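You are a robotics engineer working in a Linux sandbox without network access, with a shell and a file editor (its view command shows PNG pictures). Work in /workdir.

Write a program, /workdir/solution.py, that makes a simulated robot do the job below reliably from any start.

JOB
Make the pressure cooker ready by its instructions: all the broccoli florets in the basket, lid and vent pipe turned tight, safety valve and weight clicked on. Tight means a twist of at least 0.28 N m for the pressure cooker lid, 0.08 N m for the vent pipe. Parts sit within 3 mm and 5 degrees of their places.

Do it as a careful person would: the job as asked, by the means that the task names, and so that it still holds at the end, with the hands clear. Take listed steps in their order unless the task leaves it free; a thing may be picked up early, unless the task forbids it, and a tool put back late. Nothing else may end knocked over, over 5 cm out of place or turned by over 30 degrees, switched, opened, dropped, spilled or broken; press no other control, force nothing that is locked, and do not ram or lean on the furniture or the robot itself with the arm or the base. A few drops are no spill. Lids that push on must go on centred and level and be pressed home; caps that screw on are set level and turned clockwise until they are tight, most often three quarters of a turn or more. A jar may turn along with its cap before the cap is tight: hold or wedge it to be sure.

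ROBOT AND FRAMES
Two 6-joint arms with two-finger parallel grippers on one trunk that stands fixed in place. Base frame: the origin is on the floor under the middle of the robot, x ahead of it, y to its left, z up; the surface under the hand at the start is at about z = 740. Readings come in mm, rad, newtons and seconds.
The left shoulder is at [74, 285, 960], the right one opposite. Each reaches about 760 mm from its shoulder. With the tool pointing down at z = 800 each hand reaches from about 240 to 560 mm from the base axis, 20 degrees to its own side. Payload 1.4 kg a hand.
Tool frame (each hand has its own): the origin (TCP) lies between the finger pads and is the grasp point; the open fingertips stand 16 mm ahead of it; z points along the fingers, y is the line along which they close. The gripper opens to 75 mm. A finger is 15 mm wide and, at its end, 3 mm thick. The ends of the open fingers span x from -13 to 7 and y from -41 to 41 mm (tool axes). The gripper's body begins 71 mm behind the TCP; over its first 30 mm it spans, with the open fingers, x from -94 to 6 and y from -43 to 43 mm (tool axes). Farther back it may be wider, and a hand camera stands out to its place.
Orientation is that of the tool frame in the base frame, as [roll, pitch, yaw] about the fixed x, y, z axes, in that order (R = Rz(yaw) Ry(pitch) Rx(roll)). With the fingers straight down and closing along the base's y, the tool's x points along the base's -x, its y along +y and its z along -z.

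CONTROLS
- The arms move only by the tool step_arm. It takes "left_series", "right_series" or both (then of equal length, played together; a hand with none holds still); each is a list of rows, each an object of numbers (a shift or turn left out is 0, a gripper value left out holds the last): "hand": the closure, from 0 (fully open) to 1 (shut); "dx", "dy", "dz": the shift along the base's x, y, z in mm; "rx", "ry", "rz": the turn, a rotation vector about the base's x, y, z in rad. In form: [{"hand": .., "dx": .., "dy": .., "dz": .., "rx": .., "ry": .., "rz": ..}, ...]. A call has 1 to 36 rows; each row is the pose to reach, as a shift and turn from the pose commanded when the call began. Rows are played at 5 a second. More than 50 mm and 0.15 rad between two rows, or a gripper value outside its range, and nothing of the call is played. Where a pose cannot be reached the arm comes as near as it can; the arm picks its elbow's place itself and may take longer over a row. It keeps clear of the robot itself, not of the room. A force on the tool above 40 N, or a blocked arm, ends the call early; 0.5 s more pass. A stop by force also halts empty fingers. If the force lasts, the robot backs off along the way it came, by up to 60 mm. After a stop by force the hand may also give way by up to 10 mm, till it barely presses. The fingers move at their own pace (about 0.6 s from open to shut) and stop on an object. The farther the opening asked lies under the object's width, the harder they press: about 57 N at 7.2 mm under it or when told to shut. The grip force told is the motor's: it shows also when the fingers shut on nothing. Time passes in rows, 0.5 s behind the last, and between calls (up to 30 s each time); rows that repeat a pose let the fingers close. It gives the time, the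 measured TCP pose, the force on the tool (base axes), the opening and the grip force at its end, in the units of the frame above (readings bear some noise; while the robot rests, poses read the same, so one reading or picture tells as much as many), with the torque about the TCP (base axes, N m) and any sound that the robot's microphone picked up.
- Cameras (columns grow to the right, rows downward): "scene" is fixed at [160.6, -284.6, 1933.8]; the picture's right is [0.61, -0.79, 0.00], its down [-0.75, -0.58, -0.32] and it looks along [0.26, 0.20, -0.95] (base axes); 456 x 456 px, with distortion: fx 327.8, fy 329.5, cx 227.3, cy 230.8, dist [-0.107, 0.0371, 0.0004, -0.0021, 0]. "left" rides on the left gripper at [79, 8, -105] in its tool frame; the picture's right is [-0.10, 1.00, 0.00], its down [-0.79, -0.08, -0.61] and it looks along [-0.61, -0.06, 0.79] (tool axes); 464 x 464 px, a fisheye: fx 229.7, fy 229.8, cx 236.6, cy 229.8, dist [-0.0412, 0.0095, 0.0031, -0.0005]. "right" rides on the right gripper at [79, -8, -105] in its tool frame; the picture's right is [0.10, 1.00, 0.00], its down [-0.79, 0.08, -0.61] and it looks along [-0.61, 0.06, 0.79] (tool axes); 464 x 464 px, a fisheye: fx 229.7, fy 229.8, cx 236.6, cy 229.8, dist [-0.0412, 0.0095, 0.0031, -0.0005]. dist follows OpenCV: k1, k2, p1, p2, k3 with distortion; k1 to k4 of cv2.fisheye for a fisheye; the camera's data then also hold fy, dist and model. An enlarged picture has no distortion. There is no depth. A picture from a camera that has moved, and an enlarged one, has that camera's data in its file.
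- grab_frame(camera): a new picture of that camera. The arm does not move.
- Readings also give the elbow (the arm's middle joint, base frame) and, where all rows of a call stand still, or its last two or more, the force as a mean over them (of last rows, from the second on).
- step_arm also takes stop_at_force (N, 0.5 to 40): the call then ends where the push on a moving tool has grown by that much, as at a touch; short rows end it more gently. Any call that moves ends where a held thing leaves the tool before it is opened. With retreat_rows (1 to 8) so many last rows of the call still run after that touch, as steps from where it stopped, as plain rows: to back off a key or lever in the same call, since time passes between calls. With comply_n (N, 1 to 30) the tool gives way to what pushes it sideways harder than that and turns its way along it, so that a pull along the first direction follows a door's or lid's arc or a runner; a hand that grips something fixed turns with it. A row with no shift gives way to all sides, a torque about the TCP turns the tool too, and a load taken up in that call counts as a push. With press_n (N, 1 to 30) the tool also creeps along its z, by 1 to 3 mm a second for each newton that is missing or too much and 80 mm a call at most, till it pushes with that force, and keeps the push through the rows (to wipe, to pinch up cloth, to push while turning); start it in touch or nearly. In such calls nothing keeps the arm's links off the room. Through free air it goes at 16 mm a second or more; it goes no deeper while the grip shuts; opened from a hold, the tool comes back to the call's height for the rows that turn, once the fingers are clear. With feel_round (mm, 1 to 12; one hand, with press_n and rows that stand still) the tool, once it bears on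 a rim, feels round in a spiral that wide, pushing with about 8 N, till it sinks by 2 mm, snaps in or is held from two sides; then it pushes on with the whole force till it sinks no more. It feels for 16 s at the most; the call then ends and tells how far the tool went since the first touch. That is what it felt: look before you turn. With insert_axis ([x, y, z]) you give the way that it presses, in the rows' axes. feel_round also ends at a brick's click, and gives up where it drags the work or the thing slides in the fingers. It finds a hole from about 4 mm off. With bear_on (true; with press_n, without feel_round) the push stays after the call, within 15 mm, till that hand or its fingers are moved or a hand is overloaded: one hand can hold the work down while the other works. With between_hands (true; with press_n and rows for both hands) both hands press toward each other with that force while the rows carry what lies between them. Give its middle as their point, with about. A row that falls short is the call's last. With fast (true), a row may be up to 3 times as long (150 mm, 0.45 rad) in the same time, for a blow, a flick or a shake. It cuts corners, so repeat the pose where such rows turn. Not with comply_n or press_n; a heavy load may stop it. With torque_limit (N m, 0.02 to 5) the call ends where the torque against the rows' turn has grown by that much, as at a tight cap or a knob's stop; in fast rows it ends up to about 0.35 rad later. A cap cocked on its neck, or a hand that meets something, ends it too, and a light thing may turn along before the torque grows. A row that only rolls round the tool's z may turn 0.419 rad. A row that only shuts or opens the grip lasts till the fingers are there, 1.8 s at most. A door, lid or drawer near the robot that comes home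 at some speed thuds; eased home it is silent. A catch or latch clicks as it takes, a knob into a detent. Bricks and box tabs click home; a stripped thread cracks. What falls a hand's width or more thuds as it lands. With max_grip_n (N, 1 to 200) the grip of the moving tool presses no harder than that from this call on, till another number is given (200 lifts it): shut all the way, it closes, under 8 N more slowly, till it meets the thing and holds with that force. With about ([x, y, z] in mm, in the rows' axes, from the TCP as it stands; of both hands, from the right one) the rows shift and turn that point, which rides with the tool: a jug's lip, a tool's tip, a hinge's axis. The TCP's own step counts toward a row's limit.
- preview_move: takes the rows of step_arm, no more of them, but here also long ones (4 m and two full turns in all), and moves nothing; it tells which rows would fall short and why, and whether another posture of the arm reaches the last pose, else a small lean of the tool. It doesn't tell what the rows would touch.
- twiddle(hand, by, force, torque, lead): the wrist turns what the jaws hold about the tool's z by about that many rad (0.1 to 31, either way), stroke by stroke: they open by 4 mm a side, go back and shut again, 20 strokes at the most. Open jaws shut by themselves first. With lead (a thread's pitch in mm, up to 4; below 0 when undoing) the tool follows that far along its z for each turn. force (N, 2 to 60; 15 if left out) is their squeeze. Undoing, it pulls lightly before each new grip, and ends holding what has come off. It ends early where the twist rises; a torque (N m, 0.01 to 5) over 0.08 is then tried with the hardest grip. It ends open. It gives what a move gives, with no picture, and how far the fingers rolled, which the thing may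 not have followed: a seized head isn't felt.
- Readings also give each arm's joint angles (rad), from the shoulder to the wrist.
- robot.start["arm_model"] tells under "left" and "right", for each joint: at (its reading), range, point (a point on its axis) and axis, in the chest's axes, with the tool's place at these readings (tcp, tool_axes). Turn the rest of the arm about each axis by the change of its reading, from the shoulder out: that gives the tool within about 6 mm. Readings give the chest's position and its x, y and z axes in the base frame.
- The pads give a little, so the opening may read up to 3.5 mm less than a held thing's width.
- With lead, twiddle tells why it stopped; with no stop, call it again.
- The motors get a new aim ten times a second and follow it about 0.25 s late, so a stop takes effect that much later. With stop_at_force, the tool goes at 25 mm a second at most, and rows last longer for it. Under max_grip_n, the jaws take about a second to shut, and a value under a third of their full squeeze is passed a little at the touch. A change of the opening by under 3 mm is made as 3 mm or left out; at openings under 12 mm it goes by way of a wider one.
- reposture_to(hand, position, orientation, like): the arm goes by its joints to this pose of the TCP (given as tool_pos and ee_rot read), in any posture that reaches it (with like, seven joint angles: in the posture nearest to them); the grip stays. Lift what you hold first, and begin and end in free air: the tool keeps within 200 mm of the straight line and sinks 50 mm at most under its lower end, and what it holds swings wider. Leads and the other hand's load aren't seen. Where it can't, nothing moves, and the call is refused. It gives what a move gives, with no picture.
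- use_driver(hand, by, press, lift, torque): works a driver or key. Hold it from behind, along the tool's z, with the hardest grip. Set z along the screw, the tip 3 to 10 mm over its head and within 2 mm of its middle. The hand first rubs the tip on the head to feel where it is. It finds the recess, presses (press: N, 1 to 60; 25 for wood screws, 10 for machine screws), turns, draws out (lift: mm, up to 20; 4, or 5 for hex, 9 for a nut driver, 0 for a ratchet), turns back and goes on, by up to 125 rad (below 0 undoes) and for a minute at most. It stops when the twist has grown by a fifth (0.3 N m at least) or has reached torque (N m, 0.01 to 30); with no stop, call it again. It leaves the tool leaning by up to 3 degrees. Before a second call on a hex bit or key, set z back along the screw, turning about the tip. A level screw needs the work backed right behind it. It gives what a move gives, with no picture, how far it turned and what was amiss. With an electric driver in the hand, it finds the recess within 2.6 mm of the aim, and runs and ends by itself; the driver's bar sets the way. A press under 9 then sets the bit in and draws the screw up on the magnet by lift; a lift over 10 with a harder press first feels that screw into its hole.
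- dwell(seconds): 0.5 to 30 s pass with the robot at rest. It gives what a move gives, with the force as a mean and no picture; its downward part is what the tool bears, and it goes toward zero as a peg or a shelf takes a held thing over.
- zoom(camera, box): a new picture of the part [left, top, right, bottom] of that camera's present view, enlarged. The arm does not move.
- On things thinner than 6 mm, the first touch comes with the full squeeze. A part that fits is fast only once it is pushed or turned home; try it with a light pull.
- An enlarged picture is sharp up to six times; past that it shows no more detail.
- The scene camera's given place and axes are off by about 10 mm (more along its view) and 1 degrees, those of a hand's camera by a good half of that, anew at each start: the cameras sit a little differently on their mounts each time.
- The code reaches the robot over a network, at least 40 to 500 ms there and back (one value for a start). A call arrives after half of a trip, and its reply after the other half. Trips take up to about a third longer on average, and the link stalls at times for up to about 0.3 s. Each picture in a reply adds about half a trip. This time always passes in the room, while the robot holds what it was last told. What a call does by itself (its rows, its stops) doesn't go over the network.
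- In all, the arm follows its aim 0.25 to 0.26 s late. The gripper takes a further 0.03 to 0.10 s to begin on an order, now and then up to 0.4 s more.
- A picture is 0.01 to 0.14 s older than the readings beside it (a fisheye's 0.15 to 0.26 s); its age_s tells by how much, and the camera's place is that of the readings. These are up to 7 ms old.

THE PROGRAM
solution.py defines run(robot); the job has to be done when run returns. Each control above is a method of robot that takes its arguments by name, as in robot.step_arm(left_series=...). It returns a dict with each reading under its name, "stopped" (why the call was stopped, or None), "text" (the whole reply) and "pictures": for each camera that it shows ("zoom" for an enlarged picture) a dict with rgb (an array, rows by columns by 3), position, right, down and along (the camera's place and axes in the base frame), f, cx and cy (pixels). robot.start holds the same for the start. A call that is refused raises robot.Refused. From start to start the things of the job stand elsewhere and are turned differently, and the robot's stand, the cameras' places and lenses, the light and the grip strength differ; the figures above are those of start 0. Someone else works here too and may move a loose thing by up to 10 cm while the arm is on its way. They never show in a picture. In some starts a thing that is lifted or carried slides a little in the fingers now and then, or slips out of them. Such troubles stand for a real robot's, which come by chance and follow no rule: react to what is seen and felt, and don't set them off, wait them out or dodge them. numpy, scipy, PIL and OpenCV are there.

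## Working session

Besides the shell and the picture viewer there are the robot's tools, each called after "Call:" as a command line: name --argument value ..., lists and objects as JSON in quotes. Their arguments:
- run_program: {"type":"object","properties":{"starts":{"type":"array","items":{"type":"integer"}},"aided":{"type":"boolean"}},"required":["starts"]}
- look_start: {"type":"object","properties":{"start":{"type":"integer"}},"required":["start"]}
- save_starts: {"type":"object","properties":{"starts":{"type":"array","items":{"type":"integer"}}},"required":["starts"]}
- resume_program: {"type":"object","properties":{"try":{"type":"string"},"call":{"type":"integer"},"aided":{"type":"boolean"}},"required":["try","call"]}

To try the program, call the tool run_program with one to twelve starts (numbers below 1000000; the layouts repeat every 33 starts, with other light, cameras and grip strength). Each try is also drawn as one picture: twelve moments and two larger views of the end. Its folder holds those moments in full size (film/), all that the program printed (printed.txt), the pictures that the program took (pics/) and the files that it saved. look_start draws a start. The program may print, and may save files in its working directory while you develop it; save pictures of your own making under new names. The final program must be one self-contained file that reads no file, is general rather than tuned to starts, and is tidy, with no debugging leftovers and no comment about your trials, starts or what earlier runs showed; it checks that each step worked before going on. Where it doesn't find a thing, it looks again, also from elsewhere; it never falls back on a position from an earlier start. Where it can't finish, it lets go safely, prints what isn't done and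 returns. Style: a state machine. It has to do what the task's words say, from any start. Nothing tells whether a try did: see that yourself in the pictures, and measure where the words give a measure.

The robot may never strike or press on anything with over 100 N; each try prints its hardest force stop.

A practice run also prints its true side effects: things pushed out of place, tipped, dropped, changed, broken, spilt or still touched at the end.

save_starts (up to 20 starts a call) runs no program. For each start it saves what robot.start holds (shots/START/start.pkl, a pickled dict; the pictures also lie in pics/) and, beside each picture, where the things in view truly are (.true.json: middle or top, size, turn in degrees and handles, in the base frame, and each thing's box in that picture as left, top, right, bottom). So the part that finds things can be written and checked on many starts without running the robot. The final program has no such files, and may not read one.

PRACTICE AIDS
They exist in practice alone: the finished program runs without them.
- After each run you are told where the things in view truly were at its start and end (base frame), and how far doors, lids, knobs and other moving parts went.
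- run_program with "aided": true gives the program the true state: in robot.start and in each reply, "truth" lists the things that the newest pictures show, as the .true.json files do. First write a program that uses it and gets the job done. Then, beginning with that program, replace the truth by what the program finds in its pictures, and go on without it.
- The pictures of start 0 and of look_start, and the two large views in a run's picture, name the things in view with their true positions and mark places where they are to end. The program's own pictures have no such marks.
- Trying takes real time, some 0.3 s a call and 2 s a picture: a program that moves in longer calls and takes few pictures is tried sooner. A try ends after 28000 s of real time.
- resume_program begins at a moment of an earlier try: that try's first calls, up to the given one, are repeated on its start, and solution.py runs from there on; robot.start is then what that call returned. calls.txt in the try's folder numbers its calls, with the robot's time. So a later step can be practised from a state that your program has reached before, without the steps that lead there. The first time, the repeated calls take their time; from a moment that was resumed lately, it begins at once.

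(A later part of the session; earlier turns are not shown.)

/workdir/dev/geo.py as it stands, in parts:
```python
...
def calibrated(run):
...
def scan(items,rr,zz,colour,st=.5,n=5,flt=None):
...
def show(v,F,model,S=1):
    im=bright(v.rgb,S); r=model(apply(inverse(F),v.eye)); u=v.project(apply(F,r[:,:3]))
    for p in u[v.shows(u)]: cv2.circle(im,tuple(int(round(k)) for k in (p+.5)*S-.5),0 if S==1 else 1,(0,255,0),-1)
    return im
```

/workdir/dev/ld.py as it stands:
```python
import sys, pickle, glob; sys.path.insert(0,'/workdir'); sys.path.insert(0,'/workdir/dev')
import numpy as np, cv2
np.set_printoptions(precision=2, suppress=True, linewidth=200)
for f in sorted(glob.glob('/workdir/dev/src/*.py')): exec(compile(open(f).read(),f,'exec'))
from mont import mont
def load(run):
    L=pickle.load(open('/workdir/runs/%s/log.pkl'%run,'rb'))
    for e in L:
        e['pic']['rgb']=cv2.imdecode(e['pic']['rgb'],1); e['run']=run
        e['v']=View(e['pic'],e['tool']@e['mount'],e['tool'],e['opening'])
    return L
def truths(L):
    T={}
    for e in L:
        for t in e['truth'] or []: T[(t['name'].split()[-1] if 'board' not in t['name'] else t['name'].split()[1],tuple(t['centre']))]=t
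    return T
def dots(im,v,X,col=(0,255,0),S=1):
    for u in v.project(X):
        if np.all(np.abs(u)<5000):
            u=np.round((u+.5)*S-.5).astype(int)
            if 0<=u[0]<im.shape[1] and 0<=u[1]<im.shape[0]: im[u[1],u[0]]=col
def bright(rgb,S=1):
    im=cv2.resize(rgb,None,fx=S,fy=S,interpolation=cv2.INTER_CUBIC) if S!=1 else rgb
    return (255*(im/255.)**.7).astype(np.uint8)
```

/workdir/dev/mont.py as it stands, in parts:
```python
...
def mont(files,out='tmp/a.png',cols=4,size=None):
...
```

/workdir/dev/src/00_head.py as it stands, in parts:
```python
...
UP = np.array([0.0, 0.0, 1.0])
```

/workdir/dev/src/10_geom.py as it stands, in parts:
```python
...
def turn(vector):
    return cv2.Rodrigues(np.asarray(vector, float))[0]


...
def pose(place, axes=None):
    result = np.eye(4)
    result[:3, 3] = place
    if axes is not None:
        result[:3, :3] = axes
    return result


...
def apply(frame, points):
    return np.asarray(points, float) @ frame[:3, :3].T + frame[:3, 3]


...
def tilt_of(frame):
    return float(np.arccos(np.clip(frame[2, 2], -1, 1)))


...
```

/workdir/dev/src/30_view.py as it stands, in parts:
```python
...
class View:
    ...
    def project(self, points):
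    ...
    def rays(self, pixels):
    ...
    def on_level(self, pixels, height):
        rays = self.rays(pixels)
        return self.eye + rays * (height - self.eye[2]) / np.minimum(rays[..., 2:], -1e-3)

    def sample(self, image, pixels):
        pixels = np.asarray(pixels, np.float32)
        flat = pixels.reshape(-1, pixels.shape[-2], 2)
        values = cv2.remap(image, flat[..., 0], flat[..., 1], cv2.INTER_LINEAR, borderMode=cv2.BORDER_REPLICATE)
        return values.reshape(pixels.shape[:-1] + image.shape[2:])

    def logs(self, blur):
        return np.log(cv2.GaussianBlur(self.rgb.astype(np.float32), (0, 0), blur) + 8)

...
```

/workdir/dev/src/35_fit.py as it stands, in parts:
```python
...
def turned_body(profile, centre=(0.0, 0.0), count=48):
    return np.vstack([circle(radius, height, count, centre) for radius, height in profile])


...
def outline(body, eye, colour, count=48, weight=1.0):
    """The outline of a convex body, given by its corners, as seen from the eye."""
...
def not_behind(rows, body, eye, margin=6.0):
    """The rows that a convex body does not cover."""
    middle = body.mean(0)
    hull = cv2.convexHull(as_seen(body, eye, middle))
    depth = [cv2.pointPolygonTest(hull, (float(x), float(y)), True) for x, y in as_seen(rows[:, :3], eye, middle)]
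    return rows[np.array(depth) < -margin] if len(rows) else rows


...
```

View /workdir/tmp/a.png

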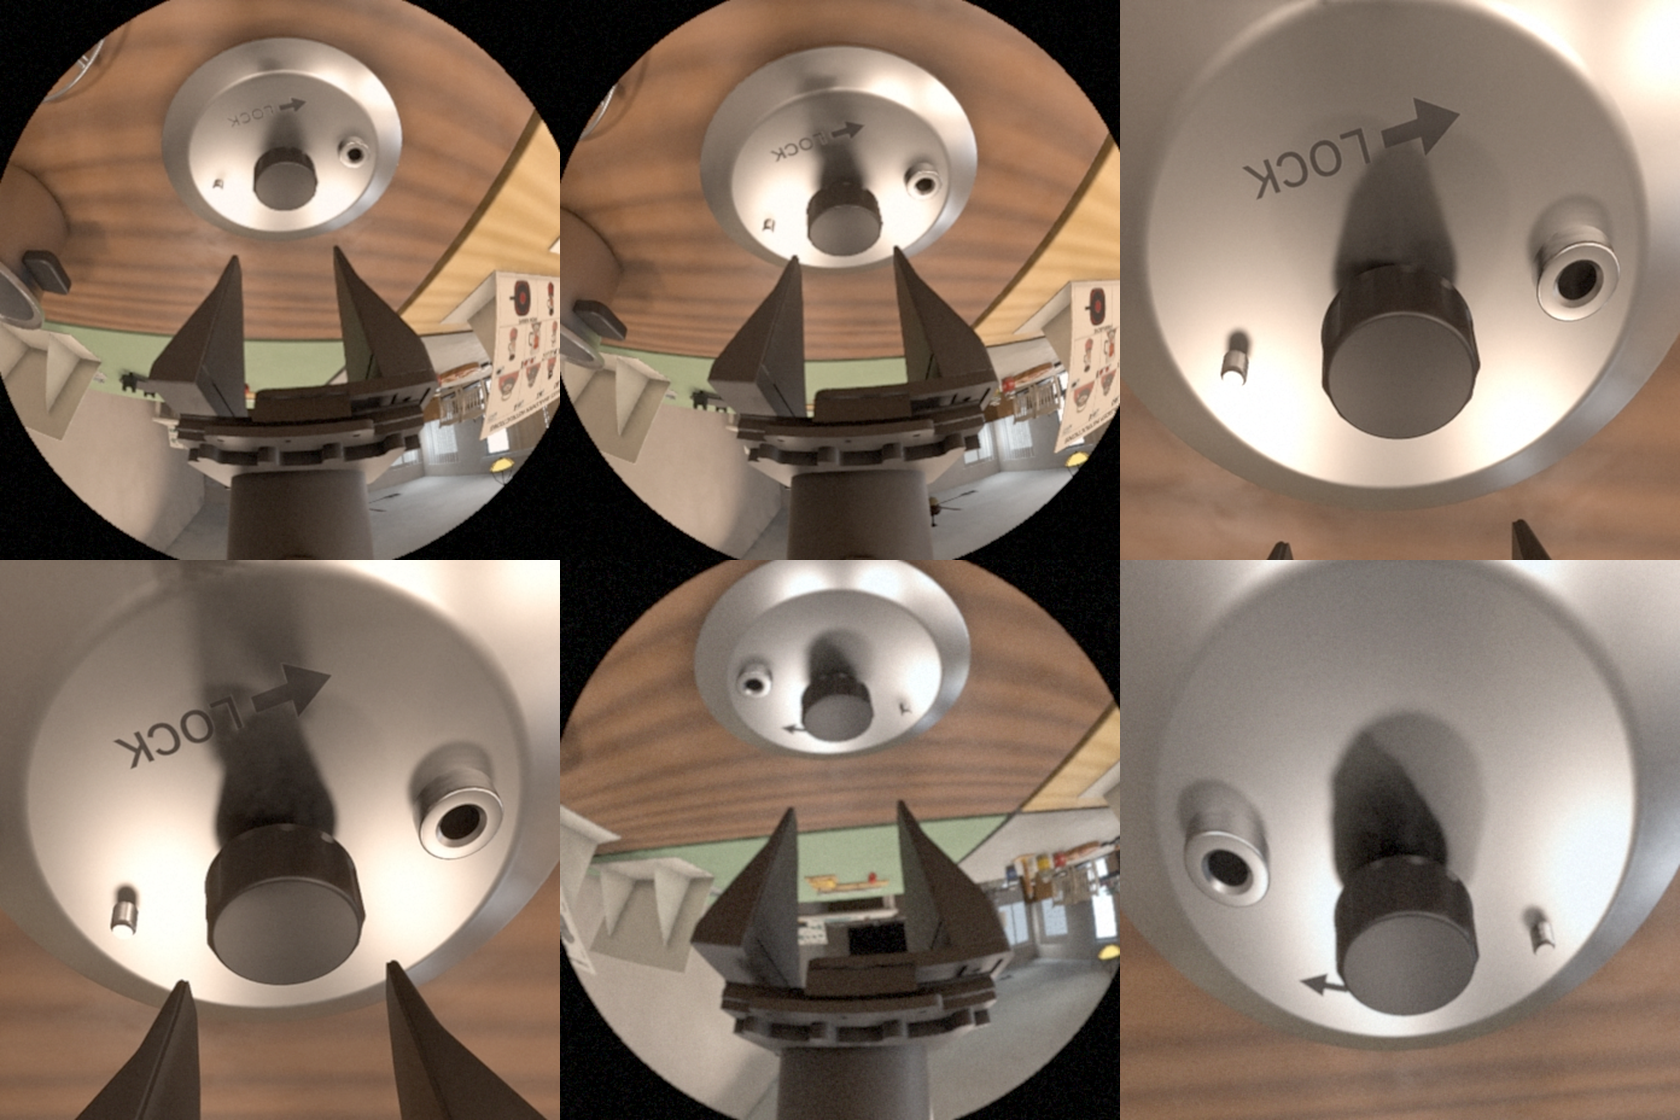

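```bash
cd /workdir && cat > tmp/t2.py <<'E'
import sys; sys.path.insert(0,'dev')
from geo import *
from scipy.optimize import minimize
def valve(eye,z0=8,f=1.5):
    k=.29*f
    return outline(turned_body([(9-f,z0),(9-k,z0+k),(9,z0+f),(9,20-f),(9-k,20-k),(9-f,20)]),eye,RED)
def blob(v,col,thr):
    c=v.logs(2)@np.array(col); c=np.median(c)-c
    m=(c>thr)&(v.clear>0); n,lab,st,ce=cv2.connectedComponentsWithStats(m.astype(np.uint8)); i=1+np.argmax(st[1:,4]); return ce[i],st[i,4]
items=[]
for run in ('007_start0','007_start8','007_start11'):
    L=calibrated(run)
    for e in L:
        if e['tag']=='valve_z':
            v=e['v']; c,a=blob(v,RED,.25); d=v.focal[0]*np.sqrt(370/a); p=v.eye+d*v.rays(c)
            items.append((v,pose(p-14*UP)))
for z0 in (7,8,9,10,11,12):
  for f in (1,1.5,2,2.5):
    Fs=[fit(v,lambda eye:valve(eye,z0,f),g,(5,10,.06,.01),search=2,height=14) for v,g in items]
    print(z0,f,np.round(np.mean([F.score for F in Fs]),3),np.round([F.place[2] for F in Fs],1),np.round([np.degrees(tilt_of(F.frame)) for F in Fs],1))
E
python3 tmp/t2.py
```

```text
7 1 0.787 [732.8 731.  738.3 738.7 708.1 709. ] [1.9 2.7 1.2 1.6 1.9 1.5]
7 1.5 0.783 [734.2 732.4 739.4 740.  709.7 710.5] [2.5 2.3 1.3 0.7 3.2 2.7]
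7 2 0.675 [735.9 734.3 741.3 741.5 713.3 713.2] [3.4 2.6 2.4 2.7 1.9 1.5]
7 2.5 0.55 [734.8 737.3 744.9 744.3 716.5 710.5] [1.7 1.7 1.1 2.6 2.4 1.8]
8 1 0.771 [733.8 732.2 739.  739.6 709.6 710.5] [2.5 2.2 1.3 0.9 2.7 2.1]
8 1.5 0.643 [735.3 734.6 741.  741.5 713.5 713.4] [2.7 1.  2.2 1.9 1.3 1.1]
8 2 0.538 [734.3 732.8 744.7 744.4 716.5 710.1] [1.7 2.  1.2 2.  2.3 1.7]
8 2.5 0.509 [734.6 733.2 740.3 740.7 709.8 710.5] [1.5 2.1 0.4 0.5 1.5 1.6]
9 1 0.617 [734.6 734.9 740.7 741.7 713.5 713.4] [2.5 0.5 1.8 1.6 1.  0.9]
9 1.5 0.53 [733.7 732.2 744.4 739.7 716.4 709.6] [1.7 1.8 0.9 0.4 2.  1.5]
9 2 0.519 [734.1 732.8 739.8 740.2 709.3 710.1] [1.5 2.  0.5 0.4 1.4 1.5]
9 2.5 0.509 [734.6 733.4 740.6 740.7 709.8 710.5] [1.2 1.7 0.4 0.5 1.3 1.5]
10 1 0.533 [733.2 731.7 744.2 739.2 708.3 709.1] [1.6 1.7 1.6 0.1 1.6 1.3]
10 1.5 0.524 [733.6 732.2 739.3 739.6 708.7 709.6] [1.5 1.8 0.5 0.2 1.4 1.4]
10 2 0.518 [734.1 732.8 740.1 740.3 709.2 710.1] [1.2 1.6 0.4 0.4 1.2 1.5]
10 2.5 0.501 [734.6 733.4 740.3 740.7 709.7 710.5] [1.1 1.3 0.4 0.5 0.9 1.5]
11 1 0.526 [733.1 731.7 738.8 739.  708.2 709.1] [1.5 1.8 0.5 0.1 1.4 1.2]
11 1.5 0.522 [733.5 732.3 739.6 739.8 708.7 709.6] [1.3 1.5 0.4 0.1 1.2 1.4]
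11 2 0.511 [734.1 732.8 739.8 740.2 709.2 710. ] [1.1 1.3 0.4 0.4 0.9 1.5]
11 2.5 0.496 [734.6 733.4 740.  741.  709.8 710.5] [1.  1.3 0.4 0.1 0.7 1.4]
12 1 0.521 [733.  731.8 739.  739.3 708.2 709. ] [1.2 1.5 0.4 0.4 1.1 1.1]
12 1.5 0.518 [733.6 732.3 739.3 739.6 708.6 709.5] [1.1 1.2 0.4 0.2 0.9 1.4]
12 2 0.504 [734.1 732.8 739.5 740.5 709.2 710.1] [0.9 1.2 0.4 0.2 0.8 1.4]
12 2.5 0.49 [734.7 733.6 740.1 740.8 709.9 710.5] [0.9 1.1 0.5 0.2 0.7 1.3]
```

```bash
cd /workdir && cat >> dev/geo.py <<'E'
def blob(v,col,thr):
    c=v.logs(2)@np.array(col); c=np.median(c)-c
    m=(c>thr)&(v.clear>0); n,lab,st,ce=cv2.connectedComponentsWithStats(m.astype(np.uint8)); i=1+np.argmax(st[1:,4]); return ce[i],st[i,4]
def tune(items,model,p0,steps,leeway,height,rounds=3,verbose=True):
    p=np.array(p0,float); steps=np.array(steps,float)
    def ev(p,its):
        Fs=[fit(v,lambda eye:model(eye,*p),g,leeway,height=height) for v,g in its]; return np.mean([F.score for F in Fs]),Fs
    best,Fs=ev(p,items)
    for r in range(rounds):
        for i in range(len(p)):
            for sg in (1,-1):
                moved=False
                while steps[i]:
                    q=p.copy(); q[i]+=sg*steps[i]; s,F2=ev(q,items)
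                    if s>best+1e-4: p,best,Fs,moved=q,s,F2,True
                    else: break
                if moved: break
        steps/=2
        if verbose: print(p,round(best,3))
    return p,Fs
E
cat > tmp/t2.py <<'E'
import sys; sys.path.insert(0,'dev')
from geo import *
def valve(eye,z0=8,f=1.5):
    k=.29*f
    return outline(turned_body([(9-f,z0),(9-k,z0+k),(9,z0+f),(9,20-f),(9-k,20-k),(9-f,20)]),eye,RED)
def pipe(eye,h=12,rt=4,L=32):
    hexb=turned_body([(9.81,0),(9.81,h)],count=6); tube=turned_body([(rt,h),(rt,L)],count=32)
    return np.vstack([not_behind(outline(hexb,eye,BRASS),tube,eye),not_behind(outline(tube,eye,BRASS,40),hexb,eye)])
def weight(eye,z0=18,z1=21,rk=9,f=2):
    k=.29*f
    cap=turned_body([(15,z0),(15,z1)]); knob=turned_body([(rk,z1+2),(rk,33-f),(rk-k,33-k),(rk-f,33)])
    return np.vstack([not_behind(outline(cap,eye,DARK),knob,eye),outline(knob,eye,DARK,32)])
IV=[];IP=[];IW=[]
for run in ('007_start0','007_start8','007_start11'):
    L=calibrated(run)
    for e in L:
        v=e['v']
        if e['tag']=='valve_z':
            c,a=blob(v,RED,.25); d=v.focal[0]*np.sqrt(385/a); p=v.eye+d*v.rays(c); IV.append((v,fit(v,valve,pose(p-14*UP),(5,10,.06,.01),2,14).frame))
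        if e['tag']=='weight_z':
            c,a=blob(v,DARK,.45); d=v.focal[0]*np.sqrt(720/a); p=v.eye+d*v.rays(c); F=fit(v,weight,pose(p-22*UP),(5,10,.06,.01),3,22); IW.append((v,F.frame))
        if e['tag']=='pipe_z':
            c,a=blob(v,BRASS,.3); p=v.on_level(c,742); best=None
            for yaw in np.arange(0,6.28,.35):
                R=turn(yaw*UP)@turn([0,np.pi/2,0])@turn([0,0,np.pi/6])
                F=fit(v,pipe,pose(p-R[:,2]*12,R),(5,10,.05,.2),3,12)
                if best is None or F.score>best.score: best=F
            IP.append((v,best.frame)); print(best.score,best.place)
ims=[]
for I,m,p0,st,h in ((IV,valve,(7,1.2),(.5,.3),14),(IP,pipe,(12,4,32),(.6,.3,.6),12),(IW,weight,(18,21,9,2),(1,1,.5,.5),22)):
    p,Fs=tune(I,m,p0,st,(5,10,.05,.1),h)
    print([(round(F.score,2),F.place.round(1)) for F in Fs])
    ims+=[show(v,F.frame,lambda eye:m(eye,*p),2) for (v,g),F in zip(I,Fs)]
mont(ims,cols=6,size=300)
E
time python3 tmp/t2.py
```

```text
0.5221845376345797 [ 304.24 -292.27  743.75]
0.5405975086491659 [ 303.   -286.23  741.17]
0.5575520130206969 [ 376.77 -348.83  740.92]
0.5074003410424824 [ 375.21 -349.4   741.42]
0.537759968982395 [ 444.84 -262.28  741.55]
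0.5914626107415382 [ 458.28 -261.8   742.5 ]
[7.  1.2] 0.793
[7.25 1.2 ] 0.793
[7.12 1.2 ] 0.794
[(np.float64(0.81), array([286.6, 252.5, 733.1])), (np.float64(0.8), array([296.3, 249.1, 731.6])), (np.float64(0.8), array([362.9, 362. , 738.3])), (np.float64(0.78), array([363.3, 361.7, 739.1])), (np.float64(0.81), array([524.9, 468.4, 708.9])), (np.float64(0.77), array([512.2, 479.3, 709.9]))]
[12.   4.3 32. ] 0.658
[12.   4.3 32. ] 0.658
[12.    4.38 32.  ] 0.676
[(np.float64(0.66), array([ 303.9, -292.2,  744.3])), (np.float64(0.62), array([ 303.1, -285.8,  740.6])), (np.float64(0.7), array([ 376.9, -348.9,  740.6])), (np.float64(0.68), array([ 375.5, -349.6,  740.6])), (np.float64(0.67), array([ 445.3, -262.2,  740.5])), (np.float64(0.73), array([ 458.5, -262.1,  741.9]))]
[17.  21.   9.   2.5] 0.27
[17.  21.   9.   2.5] 0.27
[17.  21.   9.   2.5] 0.27
[(np.float64(0.18), array([ 412.6, -558.7,  703.6])), (np.float64(0.16), array([ 421.7, -526.7,  685.9])), (np.float64(0.17), array([ 329.4, -396.4,  698.3])), (np.float64(0.12), array([ 331.9, -392.5,  708.8])), (np.float64(0.24), array([ 459.8, -334.9,  712.6])), (np.float64(0.76), array([ 447.2, -338.3,  727.4]))]
real	0m9.793s
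user	0m14.466s
sys	0m0.201s
```

View /workdir/tmp/a.png

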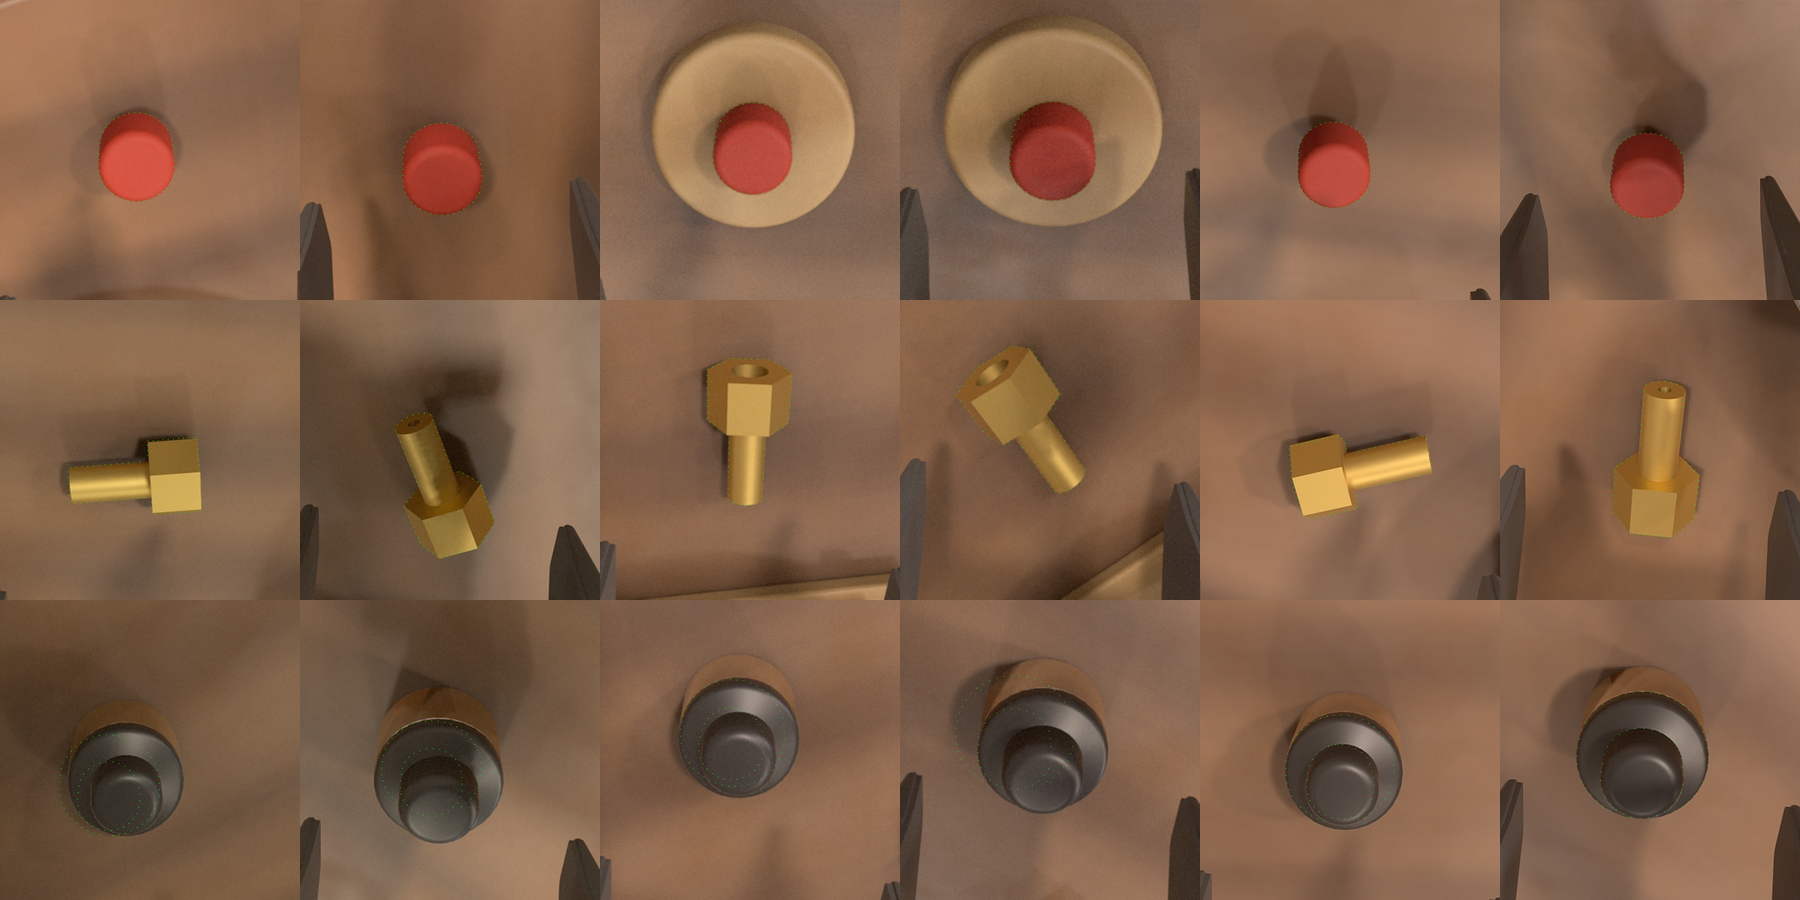

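```bash
cd /workdir && cat > tmp/t3.py <<'E'
import sys; sys.path.insert(0,'dev')
from geo import *
def weight(eye,z0=18,z1=21,rk=9,f=2,zk=23):
    k=.29*f
    cap=turned_body([(15,z0),(15,z1)]); knob=turned_body([(rk,zk),(rk,33-f),(rk-k,33-k),(rk-f,33)])
    return np.vstack([not_behind(outline(cap,eye,GREY),knob,eye),outline(knob,eye,ANY,32)])
IW=[];IL=[]
def lid0(eye): return np.vstack([not_behind(rim(97.2,14,GREY,90),turned_body([(22,30),(22,58)]),eye),rim(21,54.5,ANY,30)])
for run in ('007_start0','007_start8','007_start11'):
    L=calibrated(run); T=truths(L)
    for i,e in enumerate(L):
        v=e['v']
        if e['tag']=='weight_z':
            c,a=blob(v,GREY,.3); d=v.focal[0]*np.sqrt(680/a); p=v.eye+d*v.rays(c); F=fit(v,weight,pose(p-22*UP),(5,10,.06,.01),3,22); IW.append((v,F.frame))
        if e['tag']=='lid':
            c=[k[1] for k in T if k[0]=='lid'][0]
            F=fit(v,lid0,pose([c[0],c[1],735]),(15,15,.05,.01),25,20); print(F.score,F.place,c); IL.append((v,L[i+1]['v'],F.frame))
p,Fs=tune(IW,weight,(18,21,9,2,23),(1,1,.5,.5,1),(5,10,.05,.1),22)
print([(round(F.score,2),F.place.round(1)) for F in Fs])
ims=[show(v,F.frame,lambda eye:weight(eye,*p),1) for (v,g),F in zip(IW,Fs)]
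pickle.dump([(a,b,c) for a,b,c in IL],open('tmp/il.pkl','wb')) if 0 else None
print('fish',scan([(v,F) for v,z,F in IL],(15,100),(0,62),ANY,n=8))
print('zoom',scan([(z,F) for v,z,F in IL],(15,100),(0,62),ANY,n=8))
for v,z,F in IL:
    g=np.mgrid[-70:70:.3,-70:70:.3]; 
    X=np.stack([g[0],g[1],g[0]*0+24],-1); ims.append(bright(z.sample(z.rgb,z.project(apply(F,X)))))
mont(ims,cols=3,size=466)
E
time python3 tmp/t3.py
```

```text
0.7099934460977511 [566.45 408.45 731.71] (571.0, 404.0, 769.0)
0.6692868953796625 [567.4  409.49 732.69] (571.0, 404.0, 769.0)
0.6442261493743681 [640.5  342.44 738.18] (646.0, 339.0, 769.0)
[20. 20.  9.  2. 23.] 0.39
[20.5 19.5  9.   2.  23. ] 0.393
[20.5  19.5   9.    2.   23.25] 0.393
[(np.float64(0.56), array([ 400.9, -547.1,  732.3])), (np.float64(0.17), array([ 442.6, -498.8,  645. ])), (np.float64(0.59), array([ 319.8, -392.5,  726.2])), (np.float64(0.2), array([ 340.5, -374.7,  691.9])), (np.float64(0.65), array([ 455.2, -332.2,  726.1])), (np.float64(0.19), array([ 462.3, -320.9,  688.1]))]
fish [(21.0, 54.5, 0.65), (72.5, 24.5, 0.51), (96.5, 15.0, 0.45), (22.0, 36.5, 0.41), (15.5, 13.5, 0.37), (16.5, 0.0, 0.34), (97.0, 4.5, 0.34), (16.5, 4.0, 0.33)]
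zoom [(21.0, 55.5, 0.58), (71.0, 26.0, 0.39), (22.0, 36.5, 0.38), (22.5, 40.0, 0.31), (21.0, 32.0, 0.28), (19.5, 12.0, 0.28), (20.5, 9.0, 0.28), (19.5, 0.0, 0.27)]
real	0m5.983s
user	0m6.711s
sys	0m0.182s
```

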